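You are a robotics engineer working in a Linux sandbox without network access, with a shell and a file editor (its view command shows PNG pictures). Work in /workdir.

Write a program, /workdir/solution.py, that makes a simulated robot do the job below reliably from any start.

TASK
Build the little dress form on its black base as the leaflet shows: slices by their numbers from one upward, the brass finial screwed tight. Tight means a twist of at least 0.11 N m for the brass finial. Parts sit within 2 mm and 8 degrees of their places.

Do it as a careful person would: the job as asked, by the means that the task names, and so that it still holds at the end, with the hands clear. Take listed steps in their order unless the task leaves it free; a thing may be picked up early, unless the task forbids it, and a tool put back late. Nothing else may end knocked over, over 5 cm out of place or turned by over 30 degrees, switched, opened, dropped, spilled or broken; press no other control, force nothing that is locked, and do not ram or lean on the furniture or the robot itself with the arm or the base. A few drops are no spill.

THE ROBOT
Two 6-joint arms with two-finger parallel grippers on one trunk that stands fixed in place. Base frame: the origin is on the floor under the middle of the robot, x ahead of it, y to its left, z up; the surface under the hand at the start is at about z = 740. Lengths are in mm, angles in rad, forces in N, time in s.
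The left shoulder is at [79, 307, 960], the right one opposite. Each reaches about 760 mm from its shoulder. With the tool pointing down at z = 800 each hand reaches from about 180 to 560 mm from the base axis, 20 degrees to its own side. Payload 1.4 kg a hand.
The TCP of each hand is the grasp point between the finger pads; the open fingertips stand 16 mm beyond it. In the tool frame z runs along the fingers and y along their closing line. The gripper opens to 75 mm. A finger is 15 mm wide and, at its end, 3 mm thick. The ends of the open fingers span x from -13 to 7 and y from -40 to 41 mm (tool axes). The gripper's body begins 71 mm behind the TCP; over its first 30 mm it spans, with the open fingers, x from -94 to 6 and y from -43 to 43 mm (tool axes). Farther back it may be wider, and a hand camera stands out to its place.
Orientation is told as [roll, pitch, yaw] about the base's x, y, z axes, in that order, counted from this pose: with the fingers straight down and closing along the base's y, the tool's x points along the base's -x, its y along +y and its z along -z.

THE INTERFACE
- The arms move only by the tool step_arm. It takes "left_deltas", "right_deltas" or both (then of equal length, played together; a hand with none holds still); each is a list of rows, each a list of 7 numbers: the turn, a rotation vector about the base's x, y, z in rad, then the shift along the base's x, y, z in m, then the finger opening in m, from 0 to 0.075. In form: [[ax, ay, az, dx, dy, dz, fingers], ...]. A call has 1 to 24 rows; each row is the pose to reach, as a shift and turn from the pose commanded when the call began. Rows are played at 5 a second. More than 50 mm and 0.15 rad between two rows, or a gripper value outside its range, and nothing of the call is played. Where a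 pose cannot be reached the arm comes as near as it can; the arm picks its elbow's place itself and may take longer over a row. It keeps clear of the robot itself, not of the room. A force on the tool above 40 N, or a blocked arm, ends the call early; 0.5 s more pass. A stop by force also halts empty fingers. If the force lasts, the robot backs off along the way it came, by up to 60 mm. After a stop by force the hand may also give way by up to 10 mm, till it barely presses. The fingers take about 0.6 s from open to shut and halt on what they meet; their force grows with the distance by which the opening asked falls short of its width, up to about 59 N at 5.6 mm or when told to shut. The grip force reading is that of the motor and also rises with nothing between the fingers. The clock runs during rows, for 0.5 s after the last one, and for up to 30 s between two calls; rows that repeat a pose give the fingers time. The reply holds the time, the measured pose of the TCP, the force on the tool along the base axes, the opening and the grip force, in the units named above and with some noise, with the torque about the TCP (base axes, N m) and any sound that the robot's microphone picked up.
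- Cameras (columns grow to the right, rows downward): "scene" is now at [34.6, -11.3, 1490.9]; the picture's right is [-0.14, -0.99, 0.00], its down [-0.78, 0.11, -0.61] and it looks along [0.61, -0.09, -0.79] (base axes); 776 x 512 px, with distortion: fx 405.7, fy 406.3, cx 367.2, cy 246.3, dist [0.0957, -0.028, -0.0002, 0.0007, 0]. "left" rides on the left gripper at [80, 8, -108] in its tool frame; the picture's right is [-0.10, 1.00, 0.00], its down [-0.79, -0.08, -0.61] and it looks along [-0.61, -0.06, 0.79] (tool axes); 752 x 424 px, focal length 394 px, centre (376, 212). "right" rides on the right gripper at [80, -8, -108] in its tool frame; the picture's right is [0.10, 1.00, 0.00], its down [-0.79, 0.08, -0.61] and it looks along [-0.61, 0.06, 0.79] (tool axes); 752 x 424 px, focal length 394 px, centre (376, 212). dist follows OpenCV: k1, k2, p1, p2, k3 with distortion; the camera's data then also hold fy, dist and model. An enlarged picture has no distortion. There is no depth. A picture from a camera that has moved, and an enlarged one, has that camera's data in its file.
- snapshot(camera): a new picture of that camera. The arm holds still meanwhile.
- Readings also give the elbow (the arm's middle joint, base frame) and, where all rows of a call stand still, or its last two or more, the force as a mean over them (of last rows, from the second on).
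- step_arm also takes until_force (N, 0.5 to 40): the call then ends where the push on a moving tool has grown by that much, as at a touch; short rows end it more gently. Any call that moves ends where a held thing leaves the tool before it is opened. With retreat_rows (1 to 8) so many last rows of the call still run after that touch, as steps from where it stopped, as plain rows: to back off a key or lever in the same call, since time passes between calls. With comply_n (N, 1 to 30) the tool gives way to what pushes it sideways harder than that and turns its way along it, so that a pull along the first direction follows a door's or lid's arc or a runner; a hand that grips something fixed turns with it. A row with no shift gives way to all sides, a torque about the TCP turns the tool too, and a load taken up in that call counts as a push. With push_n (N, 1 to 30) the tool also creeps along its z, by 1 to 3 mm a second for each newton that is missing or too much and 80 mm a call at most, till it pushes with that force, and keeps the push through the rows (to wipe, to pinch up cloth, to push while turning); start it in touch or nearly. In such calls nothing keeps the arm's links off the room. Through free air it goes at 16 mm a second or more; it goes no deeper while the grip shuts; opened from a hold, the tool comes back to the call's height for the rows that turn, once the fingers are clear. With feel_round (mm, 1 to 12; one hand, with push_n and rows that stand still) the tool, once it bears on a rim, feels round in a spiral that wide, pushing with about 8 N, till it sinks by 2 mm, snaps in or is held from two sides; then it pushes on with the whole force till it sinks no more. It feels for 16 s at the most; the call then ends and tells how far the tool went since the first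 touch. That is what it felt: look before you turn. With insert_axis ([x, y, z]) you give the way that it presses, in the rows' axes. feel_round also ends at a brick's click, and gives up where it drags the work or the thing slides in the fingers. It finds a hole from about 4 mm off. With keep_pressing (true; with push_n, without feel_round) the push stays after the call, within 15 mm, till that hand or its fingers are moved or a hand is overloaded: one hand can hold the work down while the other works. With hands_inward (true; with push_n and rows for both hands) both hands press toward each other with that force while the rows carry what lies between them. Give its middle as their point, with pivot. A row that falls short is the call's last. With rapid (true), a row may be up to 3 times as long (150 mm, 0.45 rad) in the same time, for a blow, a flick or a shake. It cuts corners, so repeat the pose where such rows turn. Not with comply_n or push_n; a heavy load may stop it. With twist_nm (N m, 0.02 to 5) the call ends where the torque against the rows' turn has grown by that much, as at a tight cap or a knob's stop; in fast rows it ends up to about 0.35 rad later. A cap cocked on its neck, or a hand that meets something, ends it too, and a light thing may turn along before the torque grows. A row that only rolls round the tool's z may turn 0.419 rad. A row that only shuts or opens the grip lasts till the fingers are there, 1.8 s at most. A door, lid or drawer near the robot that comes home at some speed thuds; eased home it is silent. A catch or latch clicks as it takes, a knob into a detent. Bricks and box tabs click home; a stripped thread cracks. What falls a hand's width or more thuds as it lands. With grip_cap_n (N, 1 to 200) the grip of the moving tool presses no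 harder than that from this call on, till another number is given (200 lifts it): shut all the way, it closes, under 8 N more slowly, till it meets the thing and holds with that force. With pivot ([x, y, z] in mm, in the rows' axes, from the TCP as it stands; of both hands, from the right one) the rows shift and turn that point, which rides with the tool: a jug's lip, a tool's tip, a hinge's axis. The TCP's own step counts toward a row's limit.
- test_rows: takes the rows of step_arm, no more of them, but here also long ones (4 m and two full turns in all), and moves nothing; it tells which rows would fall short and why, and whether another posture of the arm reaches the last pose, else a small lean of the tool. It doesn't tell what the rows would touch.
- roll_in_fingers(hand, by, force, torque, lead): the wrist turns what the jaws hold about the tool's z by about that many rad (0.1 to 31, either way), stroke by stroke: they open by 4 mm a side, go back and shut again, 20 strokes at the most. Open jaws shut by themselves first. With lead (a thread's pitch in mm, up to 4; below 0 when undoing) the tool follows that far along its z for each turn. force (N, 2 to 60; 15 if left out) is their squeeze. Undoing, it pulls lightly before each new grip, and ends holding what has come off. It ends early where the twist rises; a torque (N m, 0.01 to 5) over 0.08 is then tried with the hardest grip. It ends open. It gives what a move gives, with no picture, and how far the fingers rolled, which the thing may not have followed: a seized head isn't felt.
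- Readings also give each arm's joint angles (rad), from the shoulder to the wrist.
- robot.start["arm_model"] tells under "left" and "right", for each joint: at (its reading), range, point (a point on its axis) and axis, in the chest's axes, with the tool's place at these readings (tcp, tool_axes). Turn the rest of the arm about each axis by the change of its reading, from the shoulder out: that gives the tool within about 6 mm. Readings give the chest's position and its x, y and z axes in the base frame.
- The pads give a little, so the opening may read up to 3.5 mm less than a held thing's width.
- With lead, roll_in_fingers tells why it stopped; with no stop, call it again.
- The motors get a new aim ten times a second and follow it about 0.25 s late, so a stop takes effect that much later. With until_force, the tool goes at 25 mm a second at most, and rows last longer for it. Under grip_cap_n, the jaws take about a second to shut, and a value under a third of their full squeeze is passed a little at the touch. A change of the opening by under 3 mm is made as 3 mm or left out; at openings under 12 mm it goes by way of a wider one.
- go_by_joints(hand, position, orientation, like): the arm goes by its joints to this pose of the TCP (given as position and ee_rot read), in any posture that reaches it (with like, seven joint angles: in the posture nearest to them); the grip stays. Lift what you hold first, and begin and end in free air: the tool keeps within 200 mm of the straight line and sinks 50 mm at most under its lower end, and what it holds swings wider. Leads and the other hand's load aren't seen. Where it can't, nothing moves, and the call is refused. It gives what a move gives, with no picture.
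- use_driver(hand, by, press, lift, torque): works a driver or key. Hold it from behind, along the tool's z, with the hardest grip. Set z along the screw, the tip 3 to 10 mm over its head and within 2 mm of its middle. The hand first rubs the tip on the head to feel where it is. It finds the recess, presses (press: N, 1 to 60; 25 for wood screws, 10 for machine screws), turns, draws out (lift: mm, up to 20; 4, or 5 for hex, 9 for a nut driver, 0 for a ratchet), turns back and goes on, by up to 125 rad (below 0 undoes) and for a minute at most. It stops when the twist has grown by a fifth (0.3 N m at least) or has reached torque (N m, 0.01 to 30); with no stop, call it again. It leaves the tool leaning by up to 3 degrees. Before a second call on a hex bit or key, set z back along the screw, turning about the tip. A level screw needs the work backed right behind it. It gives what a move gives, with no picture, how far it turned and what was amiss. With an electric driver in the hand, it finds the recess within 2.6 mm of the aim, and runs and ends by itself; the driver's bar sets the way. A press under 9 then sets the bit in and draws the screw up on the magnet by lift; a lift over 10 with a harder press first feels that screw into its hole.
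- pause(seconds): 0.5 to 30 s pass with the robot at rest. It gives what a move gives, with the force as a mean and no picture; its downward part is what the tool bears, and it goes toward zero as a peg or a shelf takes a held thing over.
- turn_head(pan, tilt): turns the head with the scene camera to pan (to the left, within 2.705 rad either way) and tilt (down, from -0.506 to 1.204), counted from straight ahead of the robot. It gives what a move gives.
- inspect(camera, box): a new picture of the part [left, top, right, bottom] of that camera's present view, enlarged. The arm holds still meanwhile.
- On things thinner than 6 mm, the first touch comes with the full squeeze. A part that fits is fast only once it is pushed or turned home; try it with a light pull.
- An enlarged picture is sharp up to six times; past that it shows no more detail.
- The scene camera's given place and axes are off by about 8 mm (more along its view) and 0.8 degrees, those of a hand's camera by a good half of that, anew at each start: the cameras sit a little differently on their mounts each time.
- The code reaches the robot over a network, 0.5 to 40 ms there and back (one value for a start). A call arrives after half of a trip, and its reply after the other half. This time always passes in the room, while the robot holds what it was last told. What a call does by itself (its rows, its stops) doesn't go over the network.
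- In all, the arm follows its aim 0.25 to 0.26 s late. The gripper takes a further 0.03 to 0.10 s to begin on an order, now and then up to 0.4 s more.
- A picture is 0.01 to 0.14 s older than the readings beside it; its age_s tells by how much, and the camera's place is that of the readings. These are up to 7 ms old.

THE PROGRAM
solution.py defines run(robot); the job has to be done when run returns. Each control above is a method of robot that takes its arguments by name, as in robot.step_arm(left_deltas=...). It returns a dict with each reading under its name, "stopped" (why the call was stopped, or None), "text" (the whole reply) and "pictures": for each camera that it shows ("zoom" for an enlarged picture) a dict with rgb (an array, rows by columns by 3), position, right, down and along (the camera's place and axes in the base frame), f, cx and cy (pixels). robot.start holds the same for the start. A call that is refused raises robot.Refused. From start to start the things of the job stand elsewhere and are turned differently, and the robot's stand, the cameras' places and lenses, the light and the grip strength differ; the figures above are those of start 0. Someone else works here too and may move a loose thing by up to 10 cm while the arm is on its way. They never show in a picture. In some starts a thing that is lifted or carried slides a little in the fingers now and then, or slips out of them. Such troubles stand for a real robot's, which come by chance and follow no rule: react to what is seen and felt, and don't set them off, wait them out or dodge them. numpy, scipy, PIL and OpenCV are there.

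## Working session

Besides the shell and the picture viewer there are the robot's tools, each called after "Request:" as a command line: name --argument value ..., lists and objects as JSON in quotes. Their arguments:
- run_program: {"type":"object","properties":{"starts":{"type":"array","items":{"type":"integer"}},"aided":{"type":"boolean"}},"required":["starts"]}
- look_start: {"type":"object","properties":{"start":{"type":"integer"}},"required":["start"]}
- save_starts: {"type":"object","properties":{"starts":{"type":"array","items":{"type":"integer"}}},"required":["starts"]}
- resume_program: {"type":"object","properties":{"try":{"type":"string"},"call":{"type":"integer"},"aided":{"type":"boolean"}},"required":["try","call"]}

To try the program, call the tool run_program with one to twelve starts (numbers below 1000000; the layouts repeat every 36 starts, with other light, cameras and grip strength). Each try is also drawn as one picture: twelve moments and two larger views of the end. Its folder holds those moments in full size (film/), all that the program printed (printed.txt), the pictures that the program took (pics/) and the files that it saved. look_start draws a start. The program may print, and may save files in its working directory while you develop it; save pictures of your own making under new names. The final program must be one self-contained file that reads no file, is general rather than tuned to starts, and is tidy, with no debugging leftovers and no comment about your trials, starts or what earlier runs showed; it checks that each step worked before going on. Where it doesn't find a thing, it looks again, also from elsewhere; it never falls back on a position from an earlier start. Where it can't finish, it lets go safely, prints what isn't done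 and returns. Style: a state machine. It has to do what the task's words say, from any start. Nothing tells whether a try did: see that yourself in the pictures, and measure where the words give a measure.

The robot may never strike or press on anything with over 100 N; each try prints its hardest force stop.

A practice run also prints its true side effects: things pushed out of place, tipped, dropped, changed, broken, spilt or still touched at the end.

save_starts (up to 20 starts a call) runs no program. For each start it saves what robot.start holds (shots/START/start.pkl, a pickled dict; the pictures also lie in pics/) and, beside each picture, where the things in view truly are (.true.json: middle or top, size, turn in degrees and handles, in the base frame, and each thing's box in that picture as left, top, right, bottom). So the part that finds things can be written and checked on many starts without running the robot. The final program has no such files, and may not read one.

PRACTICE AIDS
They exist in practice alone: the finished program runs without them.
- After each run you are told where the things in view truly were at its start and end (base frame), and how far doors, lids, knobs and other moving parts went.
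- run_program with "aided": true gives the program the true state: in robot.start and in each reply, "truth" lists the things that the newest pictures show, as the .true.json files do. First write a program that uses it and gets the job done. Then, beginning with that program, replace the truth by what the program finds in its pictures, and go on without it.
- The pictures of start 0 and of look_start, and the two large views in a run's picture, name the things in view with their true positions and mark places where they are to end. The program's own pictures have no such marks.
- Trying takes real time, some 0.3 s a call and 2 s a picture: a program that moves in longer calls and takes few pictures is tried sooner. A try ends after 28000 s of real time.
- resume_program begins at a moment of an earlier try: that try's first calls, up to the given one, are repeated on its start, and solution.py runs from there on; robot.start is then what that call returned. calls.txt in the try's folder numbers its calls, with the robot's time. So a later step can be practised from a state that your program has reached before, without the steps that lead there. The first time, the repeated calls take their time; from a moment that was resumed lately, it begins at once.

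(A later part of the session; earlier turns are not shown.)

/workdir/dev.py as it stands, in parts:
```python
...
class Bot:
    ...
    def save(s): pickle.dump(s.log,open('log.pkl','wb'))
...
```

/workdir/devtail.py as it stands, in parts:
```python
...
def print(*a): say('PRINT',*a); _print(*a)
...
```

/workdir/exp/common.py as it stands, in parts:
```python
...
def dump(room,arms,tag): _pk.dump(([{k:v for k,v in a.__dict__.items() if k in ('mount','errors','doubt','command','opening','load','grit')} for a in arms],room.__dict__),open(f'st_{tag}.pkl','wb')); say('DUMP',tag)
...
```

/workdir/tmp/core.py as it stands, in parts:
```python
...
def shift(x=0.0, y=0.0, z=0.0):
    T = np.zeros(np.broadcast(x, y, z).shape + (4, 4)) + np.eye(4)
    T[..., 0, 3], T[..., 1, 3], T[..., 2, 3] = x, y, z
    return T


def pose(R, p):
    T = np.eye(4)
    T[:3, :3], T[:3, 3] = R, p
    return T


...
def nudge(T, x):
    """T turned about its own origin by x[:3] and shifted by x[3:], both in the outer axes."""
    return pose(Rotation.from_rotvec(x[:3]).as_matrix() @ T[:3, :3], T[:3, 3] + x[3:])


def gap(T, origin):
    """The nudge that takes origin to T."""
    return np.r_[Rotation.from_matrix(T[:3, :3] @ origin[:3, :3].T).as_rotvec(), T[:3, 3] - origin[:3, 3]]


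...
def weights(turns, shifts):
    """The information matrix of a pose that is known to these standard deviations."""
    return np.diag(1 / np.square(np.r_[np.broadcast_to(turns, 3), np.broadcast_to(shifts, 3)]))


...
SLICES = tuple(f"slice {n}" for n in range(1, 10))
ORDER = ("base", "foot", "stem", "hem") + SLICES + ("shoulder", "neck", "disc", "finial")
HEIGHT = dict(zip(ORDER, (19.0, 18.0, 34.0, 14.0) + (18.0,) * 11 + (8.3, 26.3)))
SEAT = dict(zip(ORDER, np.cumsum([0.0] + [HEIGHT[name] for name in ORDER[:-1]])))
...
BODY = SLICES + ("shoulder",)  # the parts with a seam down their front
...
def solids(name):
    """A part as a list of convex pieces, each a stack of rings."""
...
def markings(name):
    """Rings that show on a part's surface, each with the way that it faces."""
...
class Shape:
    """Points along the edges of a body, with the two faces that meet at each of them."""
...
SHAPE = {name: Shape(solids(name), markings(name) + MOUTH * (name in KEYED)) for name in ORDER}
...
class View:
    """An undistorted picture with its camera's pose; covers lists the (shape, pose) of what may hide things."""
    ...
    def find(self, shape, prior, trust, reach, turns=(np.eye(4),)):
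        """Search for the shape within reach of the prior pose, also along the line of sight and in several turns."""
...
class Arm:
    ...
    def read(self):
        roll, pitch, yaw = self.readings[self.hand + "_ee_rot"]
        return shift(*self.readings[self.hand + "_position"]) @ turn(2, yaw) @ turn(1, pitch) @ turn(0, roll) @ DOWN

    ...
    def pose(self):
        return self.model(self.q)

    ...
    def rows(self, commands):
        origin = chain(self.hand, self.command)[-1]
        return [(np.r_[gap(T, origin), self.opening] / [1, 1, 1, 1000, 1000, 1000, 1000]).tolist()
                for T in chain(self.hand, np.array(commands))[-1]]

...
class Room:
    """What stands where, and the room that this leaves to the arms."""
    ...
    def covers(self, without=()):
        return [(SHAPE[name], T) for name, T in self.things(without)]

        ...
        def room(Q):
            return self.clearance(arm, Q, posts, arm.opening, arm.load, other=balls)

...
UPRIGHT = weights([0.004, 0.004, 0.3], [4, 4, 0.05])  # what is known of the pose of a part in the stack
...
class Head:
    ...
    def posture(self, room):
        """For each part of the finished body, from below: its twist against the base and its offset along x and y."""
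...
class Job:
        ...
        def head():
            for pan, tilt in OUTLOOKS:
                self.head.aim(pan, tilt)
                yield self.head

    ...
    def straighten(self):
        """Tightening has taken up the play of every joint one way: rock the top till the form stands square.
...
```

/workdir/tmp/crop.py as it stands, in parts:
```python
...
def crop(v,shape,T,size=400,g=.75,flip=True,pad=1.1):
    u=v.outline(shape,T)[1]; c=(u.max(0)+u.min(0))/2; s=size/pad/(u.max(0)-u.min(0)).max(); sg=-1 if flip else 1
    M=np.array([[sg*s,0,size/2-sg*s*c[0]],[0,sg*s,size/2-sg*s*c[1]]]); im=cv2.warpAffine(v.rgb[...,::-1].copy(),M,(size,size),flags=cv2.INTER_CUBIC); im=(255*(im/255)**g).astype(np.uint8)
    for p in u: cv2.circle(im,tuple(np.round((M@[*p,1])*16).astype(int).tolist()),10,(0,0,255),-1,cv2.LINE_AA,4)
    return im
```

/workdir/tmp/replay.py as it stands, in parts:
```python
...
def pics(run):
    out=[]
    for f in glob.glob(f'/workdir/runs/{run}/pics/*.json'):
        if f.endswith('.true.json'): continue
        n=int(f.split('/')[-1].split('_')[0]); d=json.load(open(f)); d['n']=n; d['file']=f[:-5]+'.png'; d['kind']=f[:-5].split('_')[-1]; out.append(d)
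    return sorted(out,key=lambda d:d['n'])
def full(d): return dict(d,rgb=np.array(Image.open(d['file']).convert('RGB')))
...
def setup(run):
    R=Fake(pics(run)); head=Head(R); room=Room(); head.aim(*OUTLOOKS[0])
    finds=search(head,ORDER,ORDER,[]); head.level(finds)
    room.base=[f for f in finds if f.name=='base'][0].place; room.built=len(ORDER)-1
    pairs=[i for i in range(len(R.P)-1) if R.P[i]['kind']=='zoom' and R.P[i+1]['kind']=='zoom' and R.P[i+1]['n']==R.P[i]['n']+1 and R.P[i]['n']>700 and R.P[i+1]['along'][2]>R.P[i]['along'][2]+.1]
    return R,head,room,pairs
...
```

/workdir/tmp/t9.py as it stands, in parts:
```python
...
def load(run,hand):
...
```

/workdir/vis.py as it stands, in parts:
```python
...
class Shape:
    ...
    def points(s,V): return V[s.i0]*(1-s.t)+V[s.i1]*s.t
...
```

```bash
cd /workdir && sed -i "s/R.P\[i+1\]\['along'\]\[2\]>R.P\[i\]\['along'\]\[2\]+.1/R.P[i+1]['cy']>R.P[i]['cy']+60/" tmp/replay.py && for r in 050_start23 050_start24 050_start25 050_start26; do python3 tmp/replay.py $r > tmp/rp_$r.txt 2>&1 & done; wait; for r in 049_start19 049_start20 049_start21 049_start22; do python3 tmp/replay.py $r > tmp/rp_$r.txt 2>&1 & done; wait; cat tmp/rp_050*.txt tmp/rp_049*.txt
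```

```text
050_start23 base [497.5  69.4 740. ] -89.3
1042 mis 10.60 tw [-11 -14 -17 -20 -21 -25 -27 -32 -33 -35] w [0.9 0.9] t [0.8 1.4]
1063 mis 0.82 tw [ 0  1  1 -1 -1 -2  1  1 -1  0] w [-0.5 -0.5] t [-0.7 -0.6]
1070 mis 0.69 tw [ 0  1  1 -1 -1 -2  1  1 -1  0] w [-0.5 -0.5] t [-0.5 -0.6]
050_start24 base [402.8 -43.  740. ] -90.5
977 mis 11.29 tw [-11 -14 -17 -20 -22 -26 -28 -33 -35 -38] w [1.2 1.3] t [1.4 1.6]
998 mis 2.88 tw [3 6 4 3 4 3 3 4 4 3] w [-1.1 -1. ] t [-0.9 -3.2]
1018 mis 1.60 tw [4 6 5 5 5 5 4 3 4 6] w [ 0.7 -0.5] t [0.6 0.4]
1040 mis 1.47 tw [1 4 3 3 3 4 6 7 4 5] w [-0.7 -0.1] t [-0.8 -0.6]
1062 mis 1.78 tw [3 6 5 5 5 6 8 7 5 6] w [-0.6  0.6] t [-0.5 -0.6]
1084 mis 1.68 tw [4 6 5 6 3 5 6 6 5 6] w [ 0.3 -0.5] t [ 0.4 -0.2]
1104 mis 1.22 tw [3 5 4 3 2 3 4 5 5 3] w [ 0.2 -0.5] t [ 0.5 -0.5]
1127 mis 1.40 tw [4 6 4 5 2 3 2 4 4 5] w [ 0.2 -0.3] t [-0.  -0.4]
1148 mis 1.11 tw [4 6 5 3 3 5 5 4 3 4] w [ 1.  -0.6] t [1.  0.1]
1155 mis 1.03 tw [4 6 5 3 3 5 4 4 3 4] w [ 1.  -0.6] t [0.9 0. ]
050_start25 base [496.2  16.6 740. ] -90.5
1145 mis 10.76 tw [-11 -14 -17 -20 -23 -26 -28 -33 -34 -35] w [1.3 1.2] t [3.2 2.4]
1164 mis 1.91 tw [ 0  0 -2 -1 -3 -3  0 -1 -3 -2] w [-0.9 -0.7] t [-1.3 -1.8]
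1184 mis 1.98 tw [ 0  0 -1 -1 -1  1  1  3  0 -1] w [-0.8  1.6] t [0.7 2.2]
1206 mis 2.30 tw [ 0 -1 -3 -5 -6 -6 -4 -4 -7 -6] w [-0.2  1.9] t [2.  1.8]
1226 mis 0.97 tw [ 0  1  4  2  2  2  2  3 -1 -1] w [-1.   0.3] t [-0.2 -1.1]
1232 mis 1.34 tw [ 0  1  4  2  1  1  2  3 -1 -1] w [-0.7 -0.3] t [ 0.1 -1.5]
1249 mis 1.44 tw [ 0  2  4  2  2  2  2  3 -1 -1] w [-0.7 -0.2] t [ 0.1 -1.7]
1273 mis 1.60 tw [2 3 2 0 3 4 2 4 1 1] w [-0.3  0.3] t [1.8 0.2]
1293 mis 1.07 tw [ 3  2  1  0 -3  0 -2  1 -1 -1] w [-0.7 -1. ] t [-0.2 -0.7]
1299 mis 0.96 tw [ 3  2  0  0 -3 -1 -2  1 -2 -1] w [-0.7 -0.9] t [-0.2 -0.6]
050_start26 base [441.3 -98.2 740. ] -90.7
1406 mis 11.17 tw [-10 -13 -16 -19 -21 -25 -28 -32 -34 -37] w [1.7 2.1] t [3.5 1.8]
1425 mis 2.79 tw [2 1 1 1 1 1 0 1 1 3] w [-1.7 -0.6] t [-1.8 -2.6]
1445 mis 1.09 tw [ 2  1  0  0 -2  2  1 -1 -1  0] w [-0.9  0.9] t [0.2 0.3]
1465 mis 0.91 tw [ 2  0 -1  0 -2  1  0  2 -2  0] w [-0.7  0.7] t [ 0.4 -0.2]
1472 mis 0.86 tw [ 2  0 -1  0 -2  1  0  2 -2 -1] w [-0.7  0.7] t [ 0.4 -0.3]
049_start19 base [445.5  54.8 740. ] -89.6
1168 mis 11.43 tw [-11 -15 -18 -21 -23 -27 -29 -34 -35 -38] w [1.4 1. ] t [2.8 1.8]
1195 mis 1.37 tw [4 3 5 3 3 3 1 5 2 3] w [ 0.1 -1.6] t [ 0.7 -0.9]
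1215 mis 0.72 tw [ 4  3  1 -2  0  0  2  0 -2 -2] w [-0.1 -0.4] t [-0.3  0.4]
1223 mis 0.68 tw [ 4  3  1 -2  0  0  2  0 -2 -2] w [-0.1 -0.3] t [-0.2  0.5]
049_start20 base [451.6  61.9 740. ] -90.4
1140 mis 10.84 tw [-11 -14 -17 -20 -23 -26 -28 -33 -34 -36] w [1.  0.7] t [2.6 1.9]
1159 mis 1.82 tw [ 2  1  2 -1  0 -1 -1 -1  1  2] w [-0.9 -1.9] t [-1.2 -0.9]
1180 mis 0.97 tw [ 1  0 -1 -1 -2 -1  2  1 -2 -2] w [-0.9  0.7] t [0.6 0.2]
1188 mis 0.87 tw [ 1  0 -2 -1 -3 -1  1  1 -2 -2] w [-0.9  0.5] t [0.6 0.3]
049_start21 base [ 441.1 -144.1  740. ] -90.8
1102 mis 11.36 tw [-11 -14 -17 -21 -24 -27 -29 -32 -35 -38] w [1.  0.8] t [1.8 1.6]
1122 mis 2.10 tw [3 3 2 2 2 4 5 8 4 3] w [-1.5 -0.3] t [-1.1 -2.1]
1141 mis 1.57 tw [ 0  1  0 -1 -3 -2 -1  0 -4 -5] w [-0.7 -0.4] t [ 0.6 -1.7]
1161 mis 1.13 tw [3 5 4 5 3 5 6 6 2 1] w [-0.6  1. ] t [ 0.4 -0.7]
1186 mis 1.80 tw [2 3 1 4 2 5 4 4 3 0] w [-2.   0.4] t [-1.7 -1.1]
1205 mis 1.16 tw [ 3  4  2  2 -1  1  1  3 -1 -1] w [-1.3 -0.4] t [-0.4 -0.6]
1225 mis 0.78 tw [3 3 2 3 2 1 2 0 1 1] w [-0.9  0.2] t [-0.1  0.5]
1232 mis 0.74 tw [3 3 2 3 1 1 2 0 1 1] w [-0.8  0.2] t [-0.   0.5]
049_start22 base [449.2 -92.7 740. ] -90.1
1012 mis 11.61 tw [-10 -14 -17 -19 -22 -25 -29 -33 -35 -39] w [1.2 1.4] t [2.  0.9]
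1031 mis 2.01 tw [3 5 4 4 2 4 6 6 3 3] w [-0.9  2.1] t [-0.1  0.4]
1053 mis 3.93 tw [ 3  5  1  1 -2 -1 -2  0 -4 -4] w [-0.3 -1.8] t [-0.9 -4.4]
1075 mis 2.22 tw [ 1  4  2  1  0  0  0  3 -1 -1] w [-1.1  2.3] t [0.2 1.4]
1096 mis 0.58 tw [ 1  3  2  1 -2 -2  0  2 -1 -1] w [-0.3  0.6] t [-0.3 -0.1]
1103 mis 0.86 tw [ 2  4  2  1 -2 -3  0  2 -1 -1] w [-0.3 -0.4] t [-0.2 -1. ]
```

```bash
cd /workdir; grep -c " posture" runs/04[0-7]*/dev.txt 2>/dev/null | grep -v ":0"; grep -n "WAIST\|^TOP\|^BODY\|def stack\|def compound\|^SEAT\|^HEIGHT" src/*.py; sed -n '/^def stack/,$p' src/b_shapes.py; ls runs/044_start1/*.pkl | tail -8
```

```text
runs/040_start1/dev.txt:32
runs/040_start11/dev.txt:20
runs/040_start2/dev.txt:9
runs/040_start5/dev.txt:5
runs/040_start6/dev.txt:10
runs/040_start7/dev.txt:9
runs/040_start8/dev.txt:8
runs/040_start9/dev.txt:7
runs/041_start11/dev.txt:4
runs/042_start11/dev.txt:29
runs/043_start2/dev.txt:1
runs/043_start3/dev.txt:1
runs/043_start7/dev.txt:2
runs/044_start1/dev.txt:4
runs/044_start2/dev.txt:8
runs/044_start3/dev.txt:6
runs/044_start7/dev.txt:7
src/b_shapes.py:5:HEIGHT = dict(zip(ORDER, (19.0, 18.0, 34.0, 14.0) + (18.0,) * 11 + (8.3, 26.3)))
src/b_shapes.py:6:SEAT = dict(zip(ORDER, np.cumsum([0.0] + [HEIGHT[name] for name in ORDER[:-1]])))
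src/b_shapes.py:9:BODY = SLICES + ("shoulder",)  # the parts with a seam down their front
src/b_shapes.py:148:def stack(count):
src/b_shapes.py:181:TOP = stack(len(ORDER) - 1)  # what the finial is screwed onto
src/b_shapes.py:182:WAIST = Shape(solids("slice 5")[:1], markings("slice 5"))  # its wall alone, for its rims don't show in the stack
src/b_shapes.py:183:WAIST.usable = abs(WAIST.points[:, 2] - HEIGHT["slice 5"] / 2) < HEIGHT["slice 5"] / 2 - 0.5
src/g_survey.py:282:            fit = lower.find(WAIST, at(waist), weights([0.002, 0.002, 0.02], [2, 2, 0.05]), 3)
src/i_job.py:3:SEATED = 1.25  # the finial's height over the disc, as measured, below which it is about to bear on it
def stack(count):
    """The upper end of the first count parts put together, with its origin where the next part is to sit."""
    pieces, bodies, marks = [], [], []
    for index in range(max(count - 3, 0), count):
        name, down = ORDER[index], UP * (SEAT[ORDER[count]] - SEAT[ORDER[index]])
        own = [piece - down for piece in solids(name)[:-1 if name in KEYED and index < count - 1 else None]]
        bodies += own
        marks += [(ring - down, normal) for ring, normal in markings(name)]
        if pieces and ORDER[index - 1] in SLICES:
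            own[0] = np.concatenate([pieces.pop(), own[0][1:]])
        pieces += own
    return Shape(pieces, marks, bodies)


def resting(name):
    """A part's pose on the table when it is not turned."""
    return shift(z=TABLE) @ (LYING if name == "finial" else np.eye(4))


def rests(name, T):
    """Whether a part at T stands or lies on the table as it was laid out."""
    return np.allclose(T[2], resting(name)[2], atol=1e-3)


def grounded(name, T):
    """A part turned as in T, with its middle over the origin and its lowest point on the table."""
    x, y, _ = apply(T, SHAPE[name].middle)
    return shift(-x, -y, TABLE - apply(T, SHAPE[name].points)[:, 2].min()) @ T


MOUTH = [(trapezoid(0.0, -0.3), -UP)]  # of the socket in a part's underside
SHAPE = {name: Shape(solids(name), markings(name) + MOUTH * (name in KEYED)) for name in ORDER}
OUTLINE = {**SHAPE, "finial": Shape(solids("finial"), knurled=True)}  # the shapes by which parts are searched for
TOP = stack(len(ORDER) - 1)  # what the finial is screwed onto
WAIST = Shape(solids("slice 5")[:1], markings("slice 5"))  # its wall alone, for its rims don't show in the stack
WAIST.usable = abs(WAIST.points[:, 2] - HEIGHT["slice 5"] / 2) < HEIGHT["slice 5"] / 2 - 0.5
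SOCKET = Shape(solids("neck")[:1], MOUTH, spacing=0.7)  # the neck from below

runs/044_start1/st_769_finial_carry.pkl
runs/044_start1/st_787_finial_thread.pkl
runs/044_start1/st_790_finial_engage.pkl
runs/044_start1/st_79_stem_choose.pkl
runs/044_start1/st_803_finial_screw.pkl
runs/044_start1/st_91_stem_carry.pkl
runs/044_start1/st_978_finial_tighten.pkl
runs/044_start1/st_987_finial_straighten.pkl
```

```bash
cd /workdir && sed -n '1,/^def stack/p' src/b_shapes.py | cut -c1-170; grep -h " posture" runs/044_start*/dev.txt | cut -c1-190
```

```text
# ---------------------------------------------------------------- shapes of the parts and the fingers

SLICES = tuple(f"slice {n}" for n in range(1, 10))
ORDER = ("base", "foot", "stem", "hem") + SLICES + ("shoulder", "neck", "disc", "finial")
HEIGHT = dict(zip(ORDER, (19.0, 18.0, 34.0, 14.0) + (18.0,) * 11 + (8.3, 26.3)))
SEAT = dict(zip(ORDER, np.cumsum([0.0] + [HEIGHT[name] for name in ORDER[:-1]])))
PEG_HEIGHT = dict(zip(ORDER, (11.0, 10.0, 10.0) + (9.0,) * 11 + (16.0, 7.7, 0.0)))  # what stands above a part's top
KEYED = ORDER[:-3]  # the parts that carry a keyed peg
BODY = SLICES + ("shoulder",)  # the parts with a seam down their front
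ROUND = ORDER[-2:]  # the parts that fit at any turn
LYING = shift(z=10.9) @ turn(1, np.pi / 2) @ shift(z=-9.0)  # the finial on its side, knob towards +x
BANDS = {"slice 3": 8.0, "slice 5": 9.6, "slice 8": 5.7}

# Sections of the torso, from the bottom of slice 1 to the top of slice 9: half length, back, front, bust.
TORSO = np.array([
    [43.05, 27.90, 26.12, 0.00], [43.54, 29.45, 26.61, 0.00], [43.28, 30.46, 26.61, 0.00],
    [40.45, 28.32, 25.80, 0.00], [33.38, 21.71, 22.42, 0.00], [31.82, 19.96, 21.43, 0.00],
    [34.93, 21.57, 23.30, 0.13], [37.92, 22.79, 27.16, 4.65], [39.83, 24.08, 25.58, 3.04],
    [43.39, 21.48, 18.82, 0.11]])
BULGE = np.array([
    [0.10, 0.00, 0.00, 0.00], [-0.03, -0.05, 0.00, 0.00], [0.10, -0.10, 0.28, 0.00],
    [0.52, 0.51, 0.34, 0.00], [-0.75, 0.03, -0.04, 0.00], [-0.25, 0.00, 0.00, 0.00],
    [-0.03, 0.12, -0.22, -0.07], [-0.05, -0.09, 0.14, 0.23], [0.77, 0.71, 0.41, -0.63]])
SHOULDER = np.array([
    [3.0, 43.06, 20.47, 17.79], [7.5, 41.59, 18.90, 15.86], [13.0, 31.33, 16.93, 14.72], [18.0, 16.94, 15.10, 14.08]])
HEM = ((0, 1.5), (0.2, 0.75), (0.75, 0.2), (1.5, 0), (12, 0), (13, 0.27), (13.73, 1), (14, 2))  # height, inset
# Turned parts, each as convex pieces of (radius, height).
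TURNED = {
    "base": [[(61.5, 0.0), (61.95, 7.6), (59.0, 9.0), (28.0, 18.6)]],
    "foot": [[(26.9, 0.0), (27.05, 11.0), (24.5, 14.0), (21.5, 16.2), (17.5, 17.7), (12.0, 18.05)]],
    "stem": [[(17.45, 0.0), (17.5, 12.0), (12.9, 16.0)], [(12.9, 16.0), (12.2, 21.0), (12.15, 27.0)],
             [(12.15, 27.0), (19.0, 31.0), (19.05, 34.1)]],
    "neck": [[(15.86, 0.0), (14.07, 18.0)], [(2.98, 18.0), (2.98, 32.5), (2.04, 34.0)]],
    "disc": [[(16.0, 0.0), (16.0, 8.26)]],
    "finial": [[(9.9, 0.0), (10.9, 1.0), (10.9, 13.1), (8.7, 15.6)], [(3.3, 15.0), (3.3, 18.0)],
               [(3.3, 17.5), (6.3, 20.4), (6.2, 23.35), (2.8, 26.3)]]}


def oval(z, half, back, front, bust=0.0, power=2.3, count=72):
    angle = np.arange(count) * 2 * np.pi / count
    c, s = np.cos(angle), np.sin(angle)
    x, y = half * np.sign(c) * abs(c) ** (2 / power), np.sign(s) * abs(s) ** (2 / power)
    y = y * np.where(s > 0, back, front + bust * np.exp(-((abs(x) - 14.7) / 14.2) ** 2))
    return np.c_[x, y, np.full(count, z)]


def circle(radius, z):
    return oval(z, radius, radius, radius, power=2, count=int(np.clip(2 * radius + 12, 16, 96)))


def trapezoid(z, inset=0.0):
    front, back, depth = 7.02 - 0.69 * inset, 11.51 - 1.44 * inset, 6.0 - inset
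    return np.array([[front, -depth, z], [back, depth, z], [-back, depth, z], [-front, -depth, z]])


def section(name, z):
    n, t = SLICES.index(name), z / HEIGHT[name]
    return oval(z, *(TORSO[n] * (1 - t) + TORSO[n + 1] * t + BULGE[n] * 4 * t * (1 - t)))


def solids(name):
    """A part as a list of convex pieces, each a stack of rings."""
    top, rise = HEIGHT[name], PEG_HEIGHT[name]
    if name in SLICES:
        pieces = [[section(name, z) for z in np.linspace(0, top, 4)]]
    elif name == "shoulder":
        pieces = [[oval(0, *TORSO[9])] + [oval(*row) for row in SHOULDER]]
    elif name == "hem":
        pieces = [[oval(z, 45 - inset, 29 - inset, 29 - inset, power=2) for z, inset in HEM]]
    else:
        pieces = [[circle(piece[0][0], z) * [r / piece[0][0], r / piece[0][0], 1] for r, z in piece]
                  for piece in TURNED[name]]
    if name in KEYED:
        pieces.append([trapezoid(top), trapezoid(top + rise - 1.58), trapezoid(top + rise, 1.27)])
    return [np.array(piece) for piece in pieces]


def markings(name):
    """Rings that show on a part's surface, each with the way that it faces."""
    if name in BANDS:
        rings = [section(name, BANDS[name] + edge) for edge in (-1.6, 1.6)]
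        return [(ring, unit(np.cross(np.roll(ring, -1, 0) - ring, UP))) for ring in rings]
    label = np.array([[-20.0, -38.5, 16.0], [-20.0, -46.3, 13.5], [20.0, -46.3, 13.5], [20.0, -38.5, 16.0]])
    return {"base": [(label, UP), (circle(28.0, 18.9), UP)], "disc": [(circle(3.35, 8.26), UP)],
            "finial": [(circle(3.25, 0.0), -UP)]}.get(name, [])


def planes(points):
    return np.unique(ConvexHull(points).equations.round(3), axis=0)


def hidden(points, eye, faces, skin):
    """Which points the convex body with these faces, shrunk by skin, hides from the eye."""
    depth = -(points @ faces[:, :3].T + faces[:, 3] + skin)
    rate = (eye - points) @ faces[:, :3].T
    t = depth / np.where(abs(rate) < 1e-9, 1e-9, rate)
    return np.maximum(np.where(rate < 0, t, 0).max(1), 0) < np.where(rate >= 0, t, 1).min(1)


class Shape:
    """Points along the edges of a body, with the two faces that meet at each of them."""

    def __init__(self, pieces, marks=(), bodies=None, skin=0.4, spacing=1.5, knurled=False):
        self.skin, self.knurled, edges = skin, knurled, []
        for rings in pieces:
            after, up = np.roll(rings, -1, 1), np.broadcast_to(UP, rings[:1].shape)
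            walls = unit(np.cross(after[1:] - rings[:-1], rings[1:] - after[:-1]))
            faces = np.concatenate([-up, walls, up])
            edges += [(rings, after, faces[:-1], faces[1:]), (rings[:-1], rings[1:], np.roll(walls, 1, 1), walls)]
        for ring, normal in marks:
            edges.append((ring, np.roll(ring, -1, 0)) + (np.broadcast_to(normal, ring.shape),) * 2)
        start, end, one, other = (np.concatenate([edge[i].reshape(-1, 3) for edge in edges]) for i in range(4))
        counts = np.maximum(1, np.round(norm(end - start) / spacing)).astype(int)
        edge = np.repeat(np.arange(len(counts)), counts)
        t = (np.concatenate([np.arange(n) for n in counts]) + 0.5) / counts[edge]
        self.points = start[edge] + (end - start)[edge] * t[:, None]
        self.tangent, self.length = unit(end - start)[edge], (norm(end - start) / counts)[edge]
        self.one, self.other = one[edge], other[edge]
        marked = edge >= len(start) - sum(len(ring) for ring, _ in marks)
        self.sharp = ((one * other).sum(1) < (-1 if knurled else 0.85))[edge] | marked
        self.usable, self.pieces = np.ones(len(edge), bool), [rings.reshape(-1, 3) for rings in pieces]
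        self.bodies = [planes(rings[:, ::max(1, rings.shape[1] // 20)].reshape(-1, 3)) for rings in bodies or pieces]
        self.middle = (self.points.min(0) + self.points.max(0)) / 2
        self.radius = norm(self.points - self.middle).max()

    def seen(self, eye):
        """Indices of the points on outlines and creases that the eye sees; a knurled body shows only its outline."""
        ray = eye - self.points
        a, b = (ray * self.one).sum(1), (ray * self.other).sum(1)
        index = np.nonzero(self.usable & ((a * b < 0) | (self.sharp & (a > 0) & (b > 0))))[0]
        for faces in self.bodies:
            for viewer in (eye, -100 * eye)[:1 + self.knurled]:
                index = index[~hidden(self.points[index], viewer, faces, 0.4 if viewer is eye else 0.2)]
        return index


def fingers(opening):
    """The two fingers in the tool frame."""
    sections = ((-45, -58.6, 7.0, 21.0, 2.65), (-11.5, -28.9, 6.8, 7.1, 0.6), (16, -6.4, 6.0, 2.85, 0.0))
    one = np.array([[[x0, inner, z], [x1, inner, z], [x1, outer, z], [x0, min(outer, inner + 3), z]]
                    for z, x0, x1, outer, inner in sections]) + [0, opening / 2, 0]
    pair = [one, one[:, ::-1] * [1, -1, 1]]
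    shape = Shape(pair, bodies=[finger[i:i + 2] for finger in pair for i in (0, 1)], skin=-0.8)
    shape.usable = (abs(shape.tangent[:, 2]) > 0.01) | (shape.points[:, 2] > 15)
    return shape


def stack(count):
992|394|1400  posture 53 51 53 87 88 mis 10.87 tw [-16 -22 -27 -34 -36] w [1.3 1.6] t [2.1 2.2] s5:96,12,-23 s7:96,12,-28 s9:98,12,-33 nk:97,13,-32 fl:97,13,199
1011|398|1436  posture 51 62 68 90 89 mis 3.28 tw [2 3 2 3 5] w [-1.6 -0.8] t [-2.8 -1.6] s5:93,9,2 s7:93,9,2 s9:93,8,2 nk:92,9,4 fl:92,9,235
1031|402|1471  posture 51 55 64 88 90 mis 0.81 tw [-2 -2 -1  0 -2] w [-0.4  0.4] t [-0.2 -0.8] s5:94,10,-3 s7:95,10,-2 s9:95,9,-2 nk:95,9,-3 fl:95,9,228
1037|404|1481  posture 52 55 73 88 90 mis 0.82 tw [-3 -2 -1  0 -2] w [-0.4  0.4] t [-0.1 -0.8] s5:94,10,-3 s7:95,10,-2 s9:95,9,-2 nk:95,9,-3 fl:95,9,228
1029|407|1502  posture 50 52 62 83 86 mis 11.51 tw [-17 -22 -28 -35 -38] w [1.2 0.8] t [1.8 0.8] s5:96,11,-23 s7:96,11,-29 s9:98,12,-34 nk:97,12,-36 fl:97,12,133
1048|411|1538  posture 48 51 87 91 91 mis 4.78 tw [-2 -3 -5 -5 -5] w [-1.4 -2.4] t [-1.5 -4.5] s5:93,8,-3 s7:94,8,-5 s9:94,7,-4 nk:94,7,-4 fl:94,7,165
1071|415|1577  posture 48 47 62 80 87 mis 1.10 tw [-3 -4 -2 -3 -4] w [-1.1  1.3] t [-0.3 -0.2] s5:94,11,-6 s7:94,11,-3 s9:94,11,-3 nk:95,11,-4 fl:95,11,165
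1089|419|1610  posture 51 46 63 75 87 mis 3.14 tw [ -7 -10  -9 -10 -10] w [0.5 2. ] t [1.5 1. ] s5:95,12,-12 s7:96,12,-10 s9:96,13,-9 nk:97,12,-9 fl:97,12,160
1107|423|1644  posture 50 47 61 84 88 mis 1.44 tw [1 1 3 1 0] w [-0.5  2.1] t [0.5 0.2] s5:94,12,0 s7:95,11,2 s9:95,11,2 nk:95,12,1 fl:96,12,170
1125|427|1675  posture 49 43 68 81 87 mis 3.25 tw [ -9  -9 -11 -10 -11] w [-0.3  2.2] t [0.5 0.1] s5:95,12,-10 s7:95,12,-11 s9:95,12,-9 nk:95,11,-9 fl:96,11,160
1145|431|1711  posture 49 50 62 88 86 mis 0.74 tw [0 1 2 0 0] w [-0.6  0.9] t [ 0.2 -0.7] s5:94,12,1 s7:95,11,2 s9:95,11,2 nk:95,10,2 fl:95,10,171
1152|433|1724  posture 52 50 64 89 86 mis 0.79 tw [0 1 1 0 0] w [-0.6  1. ] t [ 0.3 -0.5] s5:94,12,1 s7:95,11,2 s9:95,11,2 nk:95,10,2 fl:95,10,171
1121|443|1572  posture 47 45 57 86 90 mis 11.31 tw [-17 -23 -29 -35 -37] w [1.  1.4] t [2.  1.9] s5:46,62,-23 s7:46,62,-29 s9:48,62,-35 nk:47,62,-38 fl:47,62,171
1142|447|1611  posture 46 38 93 87 90 mis 2.16 tw [3 3 5 2 3] w [-0.8  0.6] t [-1.1 -1.9] s5:44,60,2 s7:45,59,5 s9:44,59,3 nk:44,59,3 fl:44,59,211
1161|451|1644  posture 47 47 57 86 89 mis 1.71 tw [ 3 -1  1  0 -2] w [0.6 0.9] t [ 1.7 -0.3] s5:46,61,-2 s7:46,60,0 s9:47,60,0 nk:47,60,-1 fl:47,60,208
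1182|455|1680  posture 47 43 76 93 92 mis 1.14 tw [ 1  0 -2 -4 -4] w [-0.1  0.2] t [-0.2 -1.1] s5:45,60,0 s7:45,60,-2 s9:46,60,-2 nk:45,59,-1 fl:45,59,208
1205|459|1719  posture 46 47 70 87 91 mis 0.99 tw [ 4  0  3 -1  0] w [-0.6  1.3] t [-0.   0.2] s5:44,61,0 s7:45,60,3 s9:45,61,1 nk:45,61,1 fl:45,61,210
1211|461|1729  posture 48 47 77 87 91 mis 0.99 tw [ 4  0  3 -1  0] w [-0.6  1.4] t [-0.   0.3] s5:44,61,0 s7:45,60,3 s9:45,61,1 nk:45,61,1 fl:45,61,210
918|385|1310  posture 43 51 51 88 88 mis 12.21 tw [-18 -24 -31 -37 -41] w [1.1 0.7] t [1.7 0.9] s5:96,11,-23 s7:96,12,-29 s9:98,12,-35 nk:97,12,-37 fl:97,12,184
937|389|1347  posture 43 57 68 86 89 mis 2.94 tw [ 7  6 10  9 10] w [-0.1 -0.4] t [ 0.3 -0.1] s5:94,10,8 s7:95,10,11 s9:95,10,9 nk:95,10,10 fl:95,10,231
956|393|1379  posture 43 52 63 83 90 mis 1.22 tw [3 2 2 1 0] w [-0.6  0.7] t [ 0.3 -1.2] s5:94,10,1 s7:94,10,2 s9:95,10,2 nk:95,9,2 fl:95,9,223
974|397|1411  posture 44 45 69 89 89 mis 1.06 tw [5 2 3 3 3] w [0.2 0.1] t [ 0.9 -0.6] s5:95,10,2 s7:95,10,3 s9:96,9,2 nk:96,10,2 fl:96,10,224
993|401|1445  posture 44 48 58 86 86 mis 1.74 tw [1 2 1 0 1] w [ 0.3 -0.6] t [ 0.9 -1.5] s5:95,10,3 s7:95,9,2 s9:96,9,1 nk:96,9,1 fl:96,9,223
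1011|405|1477  posture 46 53 66 92 91 mis 1.01 tw [3 2 3 0 0] w [-0.4  0.5] t [ 0.9 -0.5] s5:94,10,2 s7:95,10,4 s9:96,10,1 nk:96,10,2 fl:96,10,223
1018|407|1490  posture 45 52 58 89 92 mis 0.96 tw [3 2 3 0 0] w [-0.5  0.5] t [ 0.8 -0.6] s5:94,10,2 s7:95,10,4 s9:96,10,1 nk:96,10,2 fl:96,10,223
```

```bash
cd /workdir && cat > tmp/ds.py <<'EOF'
# dataset of head posture picture pairs with truth
import sys,pickle; a=sys.argv; sys.argv=['x']
exec(open('/workdir/tmp/replay.py').read().split("if __name__")[0]); sys.argv=a
_SL={(87,56):1,(87,57):2,(86,57):3,(81,54):4,(67,44):5,(70,45):6,(76,53):7,(79,55):8,(87,52):9}
_NM={'bun foot':'foot','turned stem':'stem','hem plate':'hem','shoulder piece':'shoulder','form neck':'neck','neck disc':'disc','brass finial':'finial','form base':'base'}
def tname(t): return 'slice %d'%_SL.get((int(t['size'][0]),int(t['size'][1])),0) if t['name']=='form slice' else _NM.get(t['name'])
NOM=dict(zip(SLICES,(1.4,1.9,1.9,1.3,-.35,-.9,-3.9,-3.3,-1.8)),shoulder=1.3)
def offsets(truth):
    T={tname(t):t for t in truth}; out=np.full((len(ORDER),3),np.nan)
    for i,k in enumerate(ORDER):
        if k in T:
            y=np.radians(T[k]['yaw']+90); c=np.array(T[k]['centre'][:2],float)-NOM.get(k,0)*np.array([np.cos(y),np.sin(y)])
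            out[i]=T[k]['yaw']+90,(c[0]-45+25)%50-25,(c[1]-10+25)%50-25
    return out
def ldst(f):
    u=pickle.Unpickler(open(f,'rb')); u.persistent_load=lambda k: None if k=='robot' else globals()[k]; return u.load()
if __name__=='__main__':
    D=[]
    for run in ['040_start%d'%s for s in (1,2,5,6,7,8,9,11)]+['042_start11']+['044_start%d'%s for s in (1,2,3,7)]:
        LOG,FITS=pickle.load(open(f'runs/{run}/log.pkl','rb'))
        P=pics(run); own=[p for p in P if p['n']>0]
        calls=[l for l in LOG if l['pics']]
        src=run if not run.startswith('042') else '040_start11'
        job=ldst(sorted(glob.glob(f'runs/{src}/st_*straighten.pkl'))[0])
        own=own[-len(calls):]; n=0
        for i in range(len(calls)-1):
            a,b=own[i],own[i+1]
            if a['kind']==b['kind']=='zoom' and a['position'][2]>1400 and b['position'][2]>1400 and b['n']==a['n']+1 and b['cy']>a['cy']+60 and calls[i]['r'].get('truth') is not None:
                tr=calls[i]['r']['truth']+calls[i+1]['r']['truth']; o=offsets(tr)
                if np.nanmax(abs(o[1:,1:]))>9 or np.isnan(o[-2,1]): continue
                lens=[p for p in P if p['kind']=='scene' and p['n']<a['n']]
                D.append(dict(run=run,a=a,b=b,camera=job.head.camera,base=job.room.base,o=o)); n+=1
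        print(run,len(own),len(calls),n)
    pickle.dump(D,open('tmp/post.pkl','wb'))
EOF
python3 tmp/ds.py && python3 - <<'EOF'
import pickle,numpy as np
np.set_printoptions(precision=1,suppress=True,linewidth=220)
D=pickle.load(open('/workdir/tmp/post.pkl','rb'))
S=[d for d in D if abs(d['o'][13,0])<12]
O=np.array([d['o'] for d in S]); print(len(S))
print('nan',np.isnan(O[:,:,1]).mean(0))
for k in (1,2): print('mean',np.nanmean(O[:,:,k],0)); print('sd  ',np.nanstd(O[:,:,k],0)); print('dsd ',np.nanstd(np.diff(O[:,:,k],axis=1),0))
W=np.array([d['o'] for d in D if d['o'][13,0]<-25])
for k in (1,2): print('wound mean',np.nanmean(W[:,:,k],0)); print('sd  ',np.nanstd(W[:,:,k],0))
for d in S[-22:]: print(d['run'][4:],'x',d['o'][1:15,1],'y',d['o'][1:15,2].round().astype(int))
EOF
```

```text
040_start1 516 516 24
040_start2 476 476 9
040_start5 438 438 5
040_start6 497 497 10
040_start7 411 411 8
040_start8 432 432 8
040_start9 422 422 7
040_start11 467 467 20
042_start11 113 113 29
044_start1 404 404 4
044_start2 433 433 8
044_start3 461 461 6
044_start7 407 407 7
102
nan [0.9 0.  0.  0.  0.  0.  0.  0.  0.  0.  0.  0.  0.  0.  0.  0.  0. ]
mean [ 0.   0.  -0.7 -0.9 -0.7 -0.8 -0.9 -0.9 -0.9 -0.9 -1.  -1.2 -0.9 -0.5 -0.4 -0.1 -0.4]
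sd   [0.  0.  0.5 0.3 0.6 0.7 0.7 0.7 0.7 0.8 0.9 1.  1.  1.  1.1 1.1 1.1]
dsd  [0.  0.5 0.4 0.5 0.5 0.4 0.5 0.5 0.5 0.4 0.5 0.4 0.5 0.4 0.6 0.6]
mean [ 0.  -0.2 -0.5 -0.7 -0.8 -0.8 -0.6 -0.4 -0.3 -0.5 -0.6 -0.7 -0.5 -0.4 -0.5 -0.9 -0.5]
sd   [0.  0.4 0.5 0.6 0.7 0.8 1.  1.2 1.2 1.3 1.3 1.3 1.4 1.4 1.3 1.3 1.3]
dsd  [0.  0.4 0.4 0.5 0.3 0.4 0.5 0.5 0.5 0.5 0.5 0.5 0.5 0.5 0.5 0.5]
wound mean [0.  0.  0.  0.  0.5 0.7 0.8 0.6 1.  1.3 1.2 1.4 1.9 1.9 2.  1.9 1.9]
sd   [0.  0.  0.  0.2 0.4 0.5 0.6 0.5 0.6 0.8 0.7 0.9 1.1 1.1 1.1 1.1 1.2]
wound mean [ 0.  -0.   0.4  0.8  1.   1.2  1.6  1.9  2.   2.4  2.7  3.   3.   3.1  3.3  2.9  3.4]
sd   [0.  0.2 0.5 0.4 0.7 0.8 0.9 0.9 1.1 1.1 1.3 1.4 1.4 1.7 1.8 1.8 1.9]
start11 x [ 0.  -1.  -1.  -1.4 -0.9 -0.9 -1.3 -1.7 -1.1 -1.1 -1.7 -1.2 -0.3  0. ] y [ 0 -1 -1 -1 -1 -1 -1 -1 -1 -1 -1 -1 -1 -1]
start1 x [ 0.  -1.  -1.  -0.4 -0.9 -0.9 -1.3 -1.7 -2.1 -2.1 -2.7 -2.2 -2.3 -3. ] y [ 0 -1 -1 -1 -1 -1 -1 -1 -1 -1 -2 -2 -1 -1]
start1 x [ 0.   0.  -1.  -0.4 -0.9 -0.9 -0.3 -0.7 -0.1 -0.1 -0.7 -0.2 -0.3  0. ] y [ 0  0  0  0  0  0  0  0  0  0 -1 -1 -1 -1]
start1 x [ 0.   0.  -1.  -0.4 -0.9 -0.9 -0.3 -0.7 -0.1 -0.1 -0.7 -0.2 -0.3  0. ] y [ 0  0  0  0  0  0  0  0  0  0 -1 -1 -1 -1]
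start2 x [ 0.   0.  -1.  -0.4 -0.9 -0.9 -1.3 -1.7 -1.1 -1.1 -1.7 -1.2 -1.3 -1. ] y [ 0 -1 -1 -1 -2 -2 -2 -2 -2 -2 -2 -3 -3 -3]
start2 x [ 0.   0.  -1.  -0.4 -0.9  0.1 -0.3 -0.7 -1.1 -1.1 -1.7 -1.2 -0.3  0. ] y [0 0 0 0 0 0 1 1 1 1 1 1 0 1]
start2 x [0.  0.  0.  0.6 0.1 0.1 0.7 0.3 0.9 0.8 1.3 0.8 1.7 2. ] y [0 0 0 1 1 1 2 2 2 2 2 3 2 2]
start2 x [ 0.   0.   0.   0.6  0.1  0.1 -0.3 -0.6 -0.1 -0.1 -0.7 -0.2  0.7  0. ] y [0 0 0 0 1 1 2 2 2 1 2 1 1 2]
start2 x [ 0.   0.   0.  -0.4  0.1  0.1 -0.3  0.3 -0.1 -0.2 -0.7 -0.2 -0.3  0. ] y [0 0 1 1 1 2 2 2 2 2 1 2 1 1]
start2 x [ 0.   0.   0.   0.6  0.1  0.1 -0.3 -0.7 -0.1 -0.1  0.3 -0.2  0.7  0. ] y [0 0 0 0 1 1 2 2 1 1 0 1 1 0]
start2 x [ 0.   0.   0.   0.6  0.1  0.1 -0.3 -0.7 -0.1 -0.1  0.3 -0.2  0.7  0. ] y [0 0 0 0 1 1 2 2 1 1 0 1 1 0]
start3 x [ 0.  -1.  -1.  -0.4  0.1 -0.9 -0.3 -0.7 -0.1 -0.1 -0.7 -1.2 -1.3 -1. ] y [ 0  0  0  0  0  0  0  0  0 -1 -1 -1 -2 -1]
start3 x [0.  0.  0.  0.6 1.1 1.1 0.7 1.3 0.9 0.9 1.3 1.8 1.7 2. ] y [0 0 0 0 0 0 1 1 0 0 0 0 0 0]
start3 x [ 0.  -1.  -1.  -0.4  0.1  0.1  0.7  0.4 -0.1 -0.1  0.3  0.8  0.7  0. ] y [ 0  0  0  0  0  0  0  0  0  0  0  0  0 -1]
start3 x [ 0.  -1.  -1.  -0.4  0.1  0.1 -0.3 -0.6 -0.1 -0.1 -0.7 -0.2  0.7  0. ] y [0 0 0 0 0 0 1 1 1 0 1 1 1 1]
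start3 x [ 0.  -1.  -1.  -0.4  0.1  0.1 -0.3 -0.6 -0.1 -0.1 -0.7 -0.2  0.7  0. ] y [0 0 0 0 0 0 1 1 1 0 1 1 1 1]
start7 x [ 0.  -1.  -1.  -0.4  0.1  0.1 -0.3 -0.7 -0.1 -0.2 -0.8 -0.2  0.7  0. ] y [0 0 0 0 0 0 0 0 0 0 1 0 0 0]
start7 x [ 0.   0.  -1.  -0.4  0.1 -0.9 -1.3 -0.7 -1.1 -1.1 -0.7 -0.2 -0.3  0. ] y [ 0  0  0 -1 -1  0  0  0  0  0  0  0 -1 -1]
start7 x [ 0.   0.  -1.  -0.4  0.1  0.1 -0.3  0.3 -0.1 -0.1  0.3  0.8  0.7  1. ] y [ 0  0  0  0 -1  0  0  0  0  0  0 -1  0  0]
start7 x [ 0.   0.  -1.  -0.4  0.1  0.1 -0.3  0.3 -0.1 -0.1 -0.7  0.8  0.7  1. ] y [ 0  0  0 -1 -1  0  0  0  0 -1 -1 -1 -1 -1]
start7 x [ 0.   0.  -1.  -0.4  0.1  0.1 -0.3 -0.7 -0.1 -0.1  0.3  0.8  0.7  1. ] y [ 0  0  0 -1 -1  0  0  0  0  0  0  0  0  0]
start7 x [ 0.   0.  -1.  -0.4  0.1  0.1 -0.3 -0.7 -0.1 -0.1  0.3  0.8  0.7  1. ] y [ 0  0  0 -1 -1  0  0  0  0  0  0  0  0  0]
```

```bash
cd /workdir && cat > tmp/p1.py <<'EOF'
import sys,pickle; a=sys.argv; sys.argv=['x']
exec(open('/workdir/tmp/ds.py').read().split("if __name__=='__main__':\n    D")[0]); sys.argv=a
from multiprocessing import Pool
D=pickle.load(open('tmp/post.pkl','rb')); D=[d for d in D if abs(d['o'][13,0])<12]
def wall(name):
    s=Shape(solids(name)[:1],markings(name)); s.usable=abs(s.points[:,2]-HEIGHT[name]/2)<HEIGHT[name]/2-.5; return s
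WALL={n:wall(n) for n in BODY}; FULL={n:Shape(solids(n)[:1],markings(n)) for n in ORDER[1:-2]}
class H(Head):
    def __init__(s,d): s.d=d; s.k=0
    def look(s,*a):
        s.k+=1; v=View(full(s.d['ab'[s.k-1]]),s.d['camera']); setattr(s,'v%d'%s.k,v); return v
def mk(d):
    room=Room(); room.base=d['base']; room.built=len(ORDER)-1; return H(d),room
def one(d):
    h,room=mk(d)
    try: rows=h.posture(room)
    except Trouble: return None
    lower,upper=h.v1,h.v2; lower.covers=room.covers()
    origin=pose(room.base[:3,:3],lower.find(SHAPE['base'],room.base,UPRIGHT,6).pose[:3,3])
    allrows=np.zeros((len(ORDER),3)); allrows[4:14]=rows; allrows[1:4]=np.outer([.25,.5,.75],rows[0]); allrows[14:]=rows[-1]
    at=lambda i: nudge(origin@shift(z=SEAT[ORDER[i]]),np.r_[0,0,allrows[i],0])
    out={}
    for i in range(1,15):
        n=ORDER[i]; v=upper if i>9 else lower
        v.covers=[(SHAPE[ORDER[k]],at(k)) for k in range(i+1,len(ORDER))]
        for kind,S in (('wall',WALL),('full',FULL)):
            if n in S:
                f=v.find(S[n],at(i),weights([.002,.002,.02],[2,2,.05]),3)
                out[n,kind]=(gap(f.pose,origin)[2:5],f.quality,f.length,f.information)
    return rows,out
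if __name__=='__main__':
    with Pool(4) as p: R=p.map(one,D)
    pickle.dump(R,open('tmp/p1.pkl','wb'))
    ok=[(d,r) for d,r in zip(D,R) if r]; print(len(ok),len(D))
    np.set_printoptions(precision=2)
    sm=lambda o:(o[:-2]+2*o[1:-1]+o[2:])/4
    for d,r in ok: d['o'][0]=0; d['s']=np.r_[d['o'][:1],sm(d['o']),d['o'][-1:]]
    E=np.array([r[0][:,1:]-d['s'][4:14,1:] for d,r in ok]); print('now mean',E.mean(0).T,'\nsd',E.std(0).T)
    for key in ok[0][1][1]:
        i=ORDER.index(key[0]); E=np.array([r[1][key][0][1:]-d['s'][i,1:] for d,r in ok])
        print(key,'q %.2f len %.0f'%(np.mean([r[1][key][1] for d,r in ok]),np.mean([r[1][key][2] for d,r in ok])),'mean',E.mean(0),'sd',E.std(0))
EOF
time python3 tmp/p1.py
```

```text
102 102
now mean [[ 0.3   0.2   0.16  0.08 -0.05  0.08  0.31  0.5   0.43  0.28]
 [ 0.8   0.78  0.62  0.45  0.4   0.36  0.33  0.19 -0.06 -0.28]] 
sd [[0.31 0.39 0.37 0.3  0.24 0.31 0.41 0.46 0.46 0.44]
 [0.43 0.5  0.58 0.65 0.68 0.65 0.67 0.69 0.68 0.63]]
('foot', 'full') q 0.61 len 171 mean [0.17 0.16] sd [0.17 0.46]
('stem', 'full') q 0.60 len 68 mean [-0.38  0.16] sd [0.18 0.52]
('hem', 'full') q 0.78 len 136 mean [ 0.33 -0.06] sd [0.18 0.46]
('slice 1', 'wall') q 0.84 len 21 mean [-0.4   0.21] sd [0.43 0.53]
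('slice 1', 'full') q 0.57 len 227 mean [-0.18  0.08] sd [0.22 0.52]
('slice 2', 'wall') q 0.64 len 20 mean [-0.1   0.22] sd [0.51 0.5 ]
('slice 2', 'full') q 0.25 len 207 mean [0.73 0.15] sd [0.77 0.45]
('slice 3', 'wall') q 0.80 len 229 mean [0.18 0.2 ] sd [0.24 0.79]
('slice 3', 'full') q 0.49 len 460 mean [0.24 0.45] sd [0.25 0.59]
('slice 4', 'wall') q 0.93 len 19 mean [0.05 0.18] sd [0.33 0.47]
('slice 4', 'full') q 0.32 len 228 mean [-1.85  0.62] sd [2.59 1.85]
('slice 5', 'wall') q 0.88 len 137 mean [-0.1   0.11] sd [0.24 0.67]
('slice 5', 'full') q 0.47 len 299 mean [-0.09  0.14] sd [0.25 0.67]
('slice 6', 'wall') q 0.63 len 18 mean [-0.46  0.31] sd [0.47 0.55]
('slice 6', 'full') q 0.40 len 165 mean [-2.78  0.55] sd [2.25 0.98]
('slice 7', 'wall') q 0.85 len 24 mean [-0.02  0.2 ] sd [0.84 0.55]
('slice 7', 'full') q 0.36 len 175 mean [0.85 0.16] sd [0.93 0.67]
('slice 8', 'wall') q 0.62 len 198 mean [-1.58  0.23] sd [0.3  0.59]
('slice 8', 'full') q 0.37 len 365 mean [ 0.17 -0.13] sd [1.08 0.59]
('slice 9', 'wall') q 0.51 len 35 mean [-0.01  0.19] sd [0.44 0.57]
('slice 9', 'full') q 0.35 len 228 mean [0.12 0.16] sd [0.57 0.44]
('shoulder', 'wall') q 0.63 len 94 mean [-0.47  0.02] sd [0.36 0.65]
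('shoulder', 'full') q 0.43 len 221 mean [-0.46  0.07] sd [0.4  0.59]
('neck', 'full') q 0.50 len 63 mean [-0.28  0.01] sd [0.35 0.53]
real	1m13.645s
user	2m23.052s
sys	0m0.977s
```

```bash
cd /workdir && python3 - <<'EOF'
from PIL import Image
a=Image.open('runs/050_start24/pics/1155_zoom.png'); b=Image.open('runs/050_start24/pics/1156_zoom.png')
c=Image.open('runs/050_start25/pics/1299_zoom.png'); d=Image.open('runs/050_start25/pics/1300_zoom.png')
w,h=a.size; m=Image.new('RGB',(2*560,2*h))
for k,(u,l) in enumerate(((b,a),(d,c))):
    m.paste(u.crop((w//2-280,0,w//2+280,h)),(560*k,0)); m.paste(l.crop((w//2-280,0,w//2+280,h)),(560*k,h))
m.save('tmp/m1.png'); print(a.size)
EOF
```

```text
(776, 513)
```

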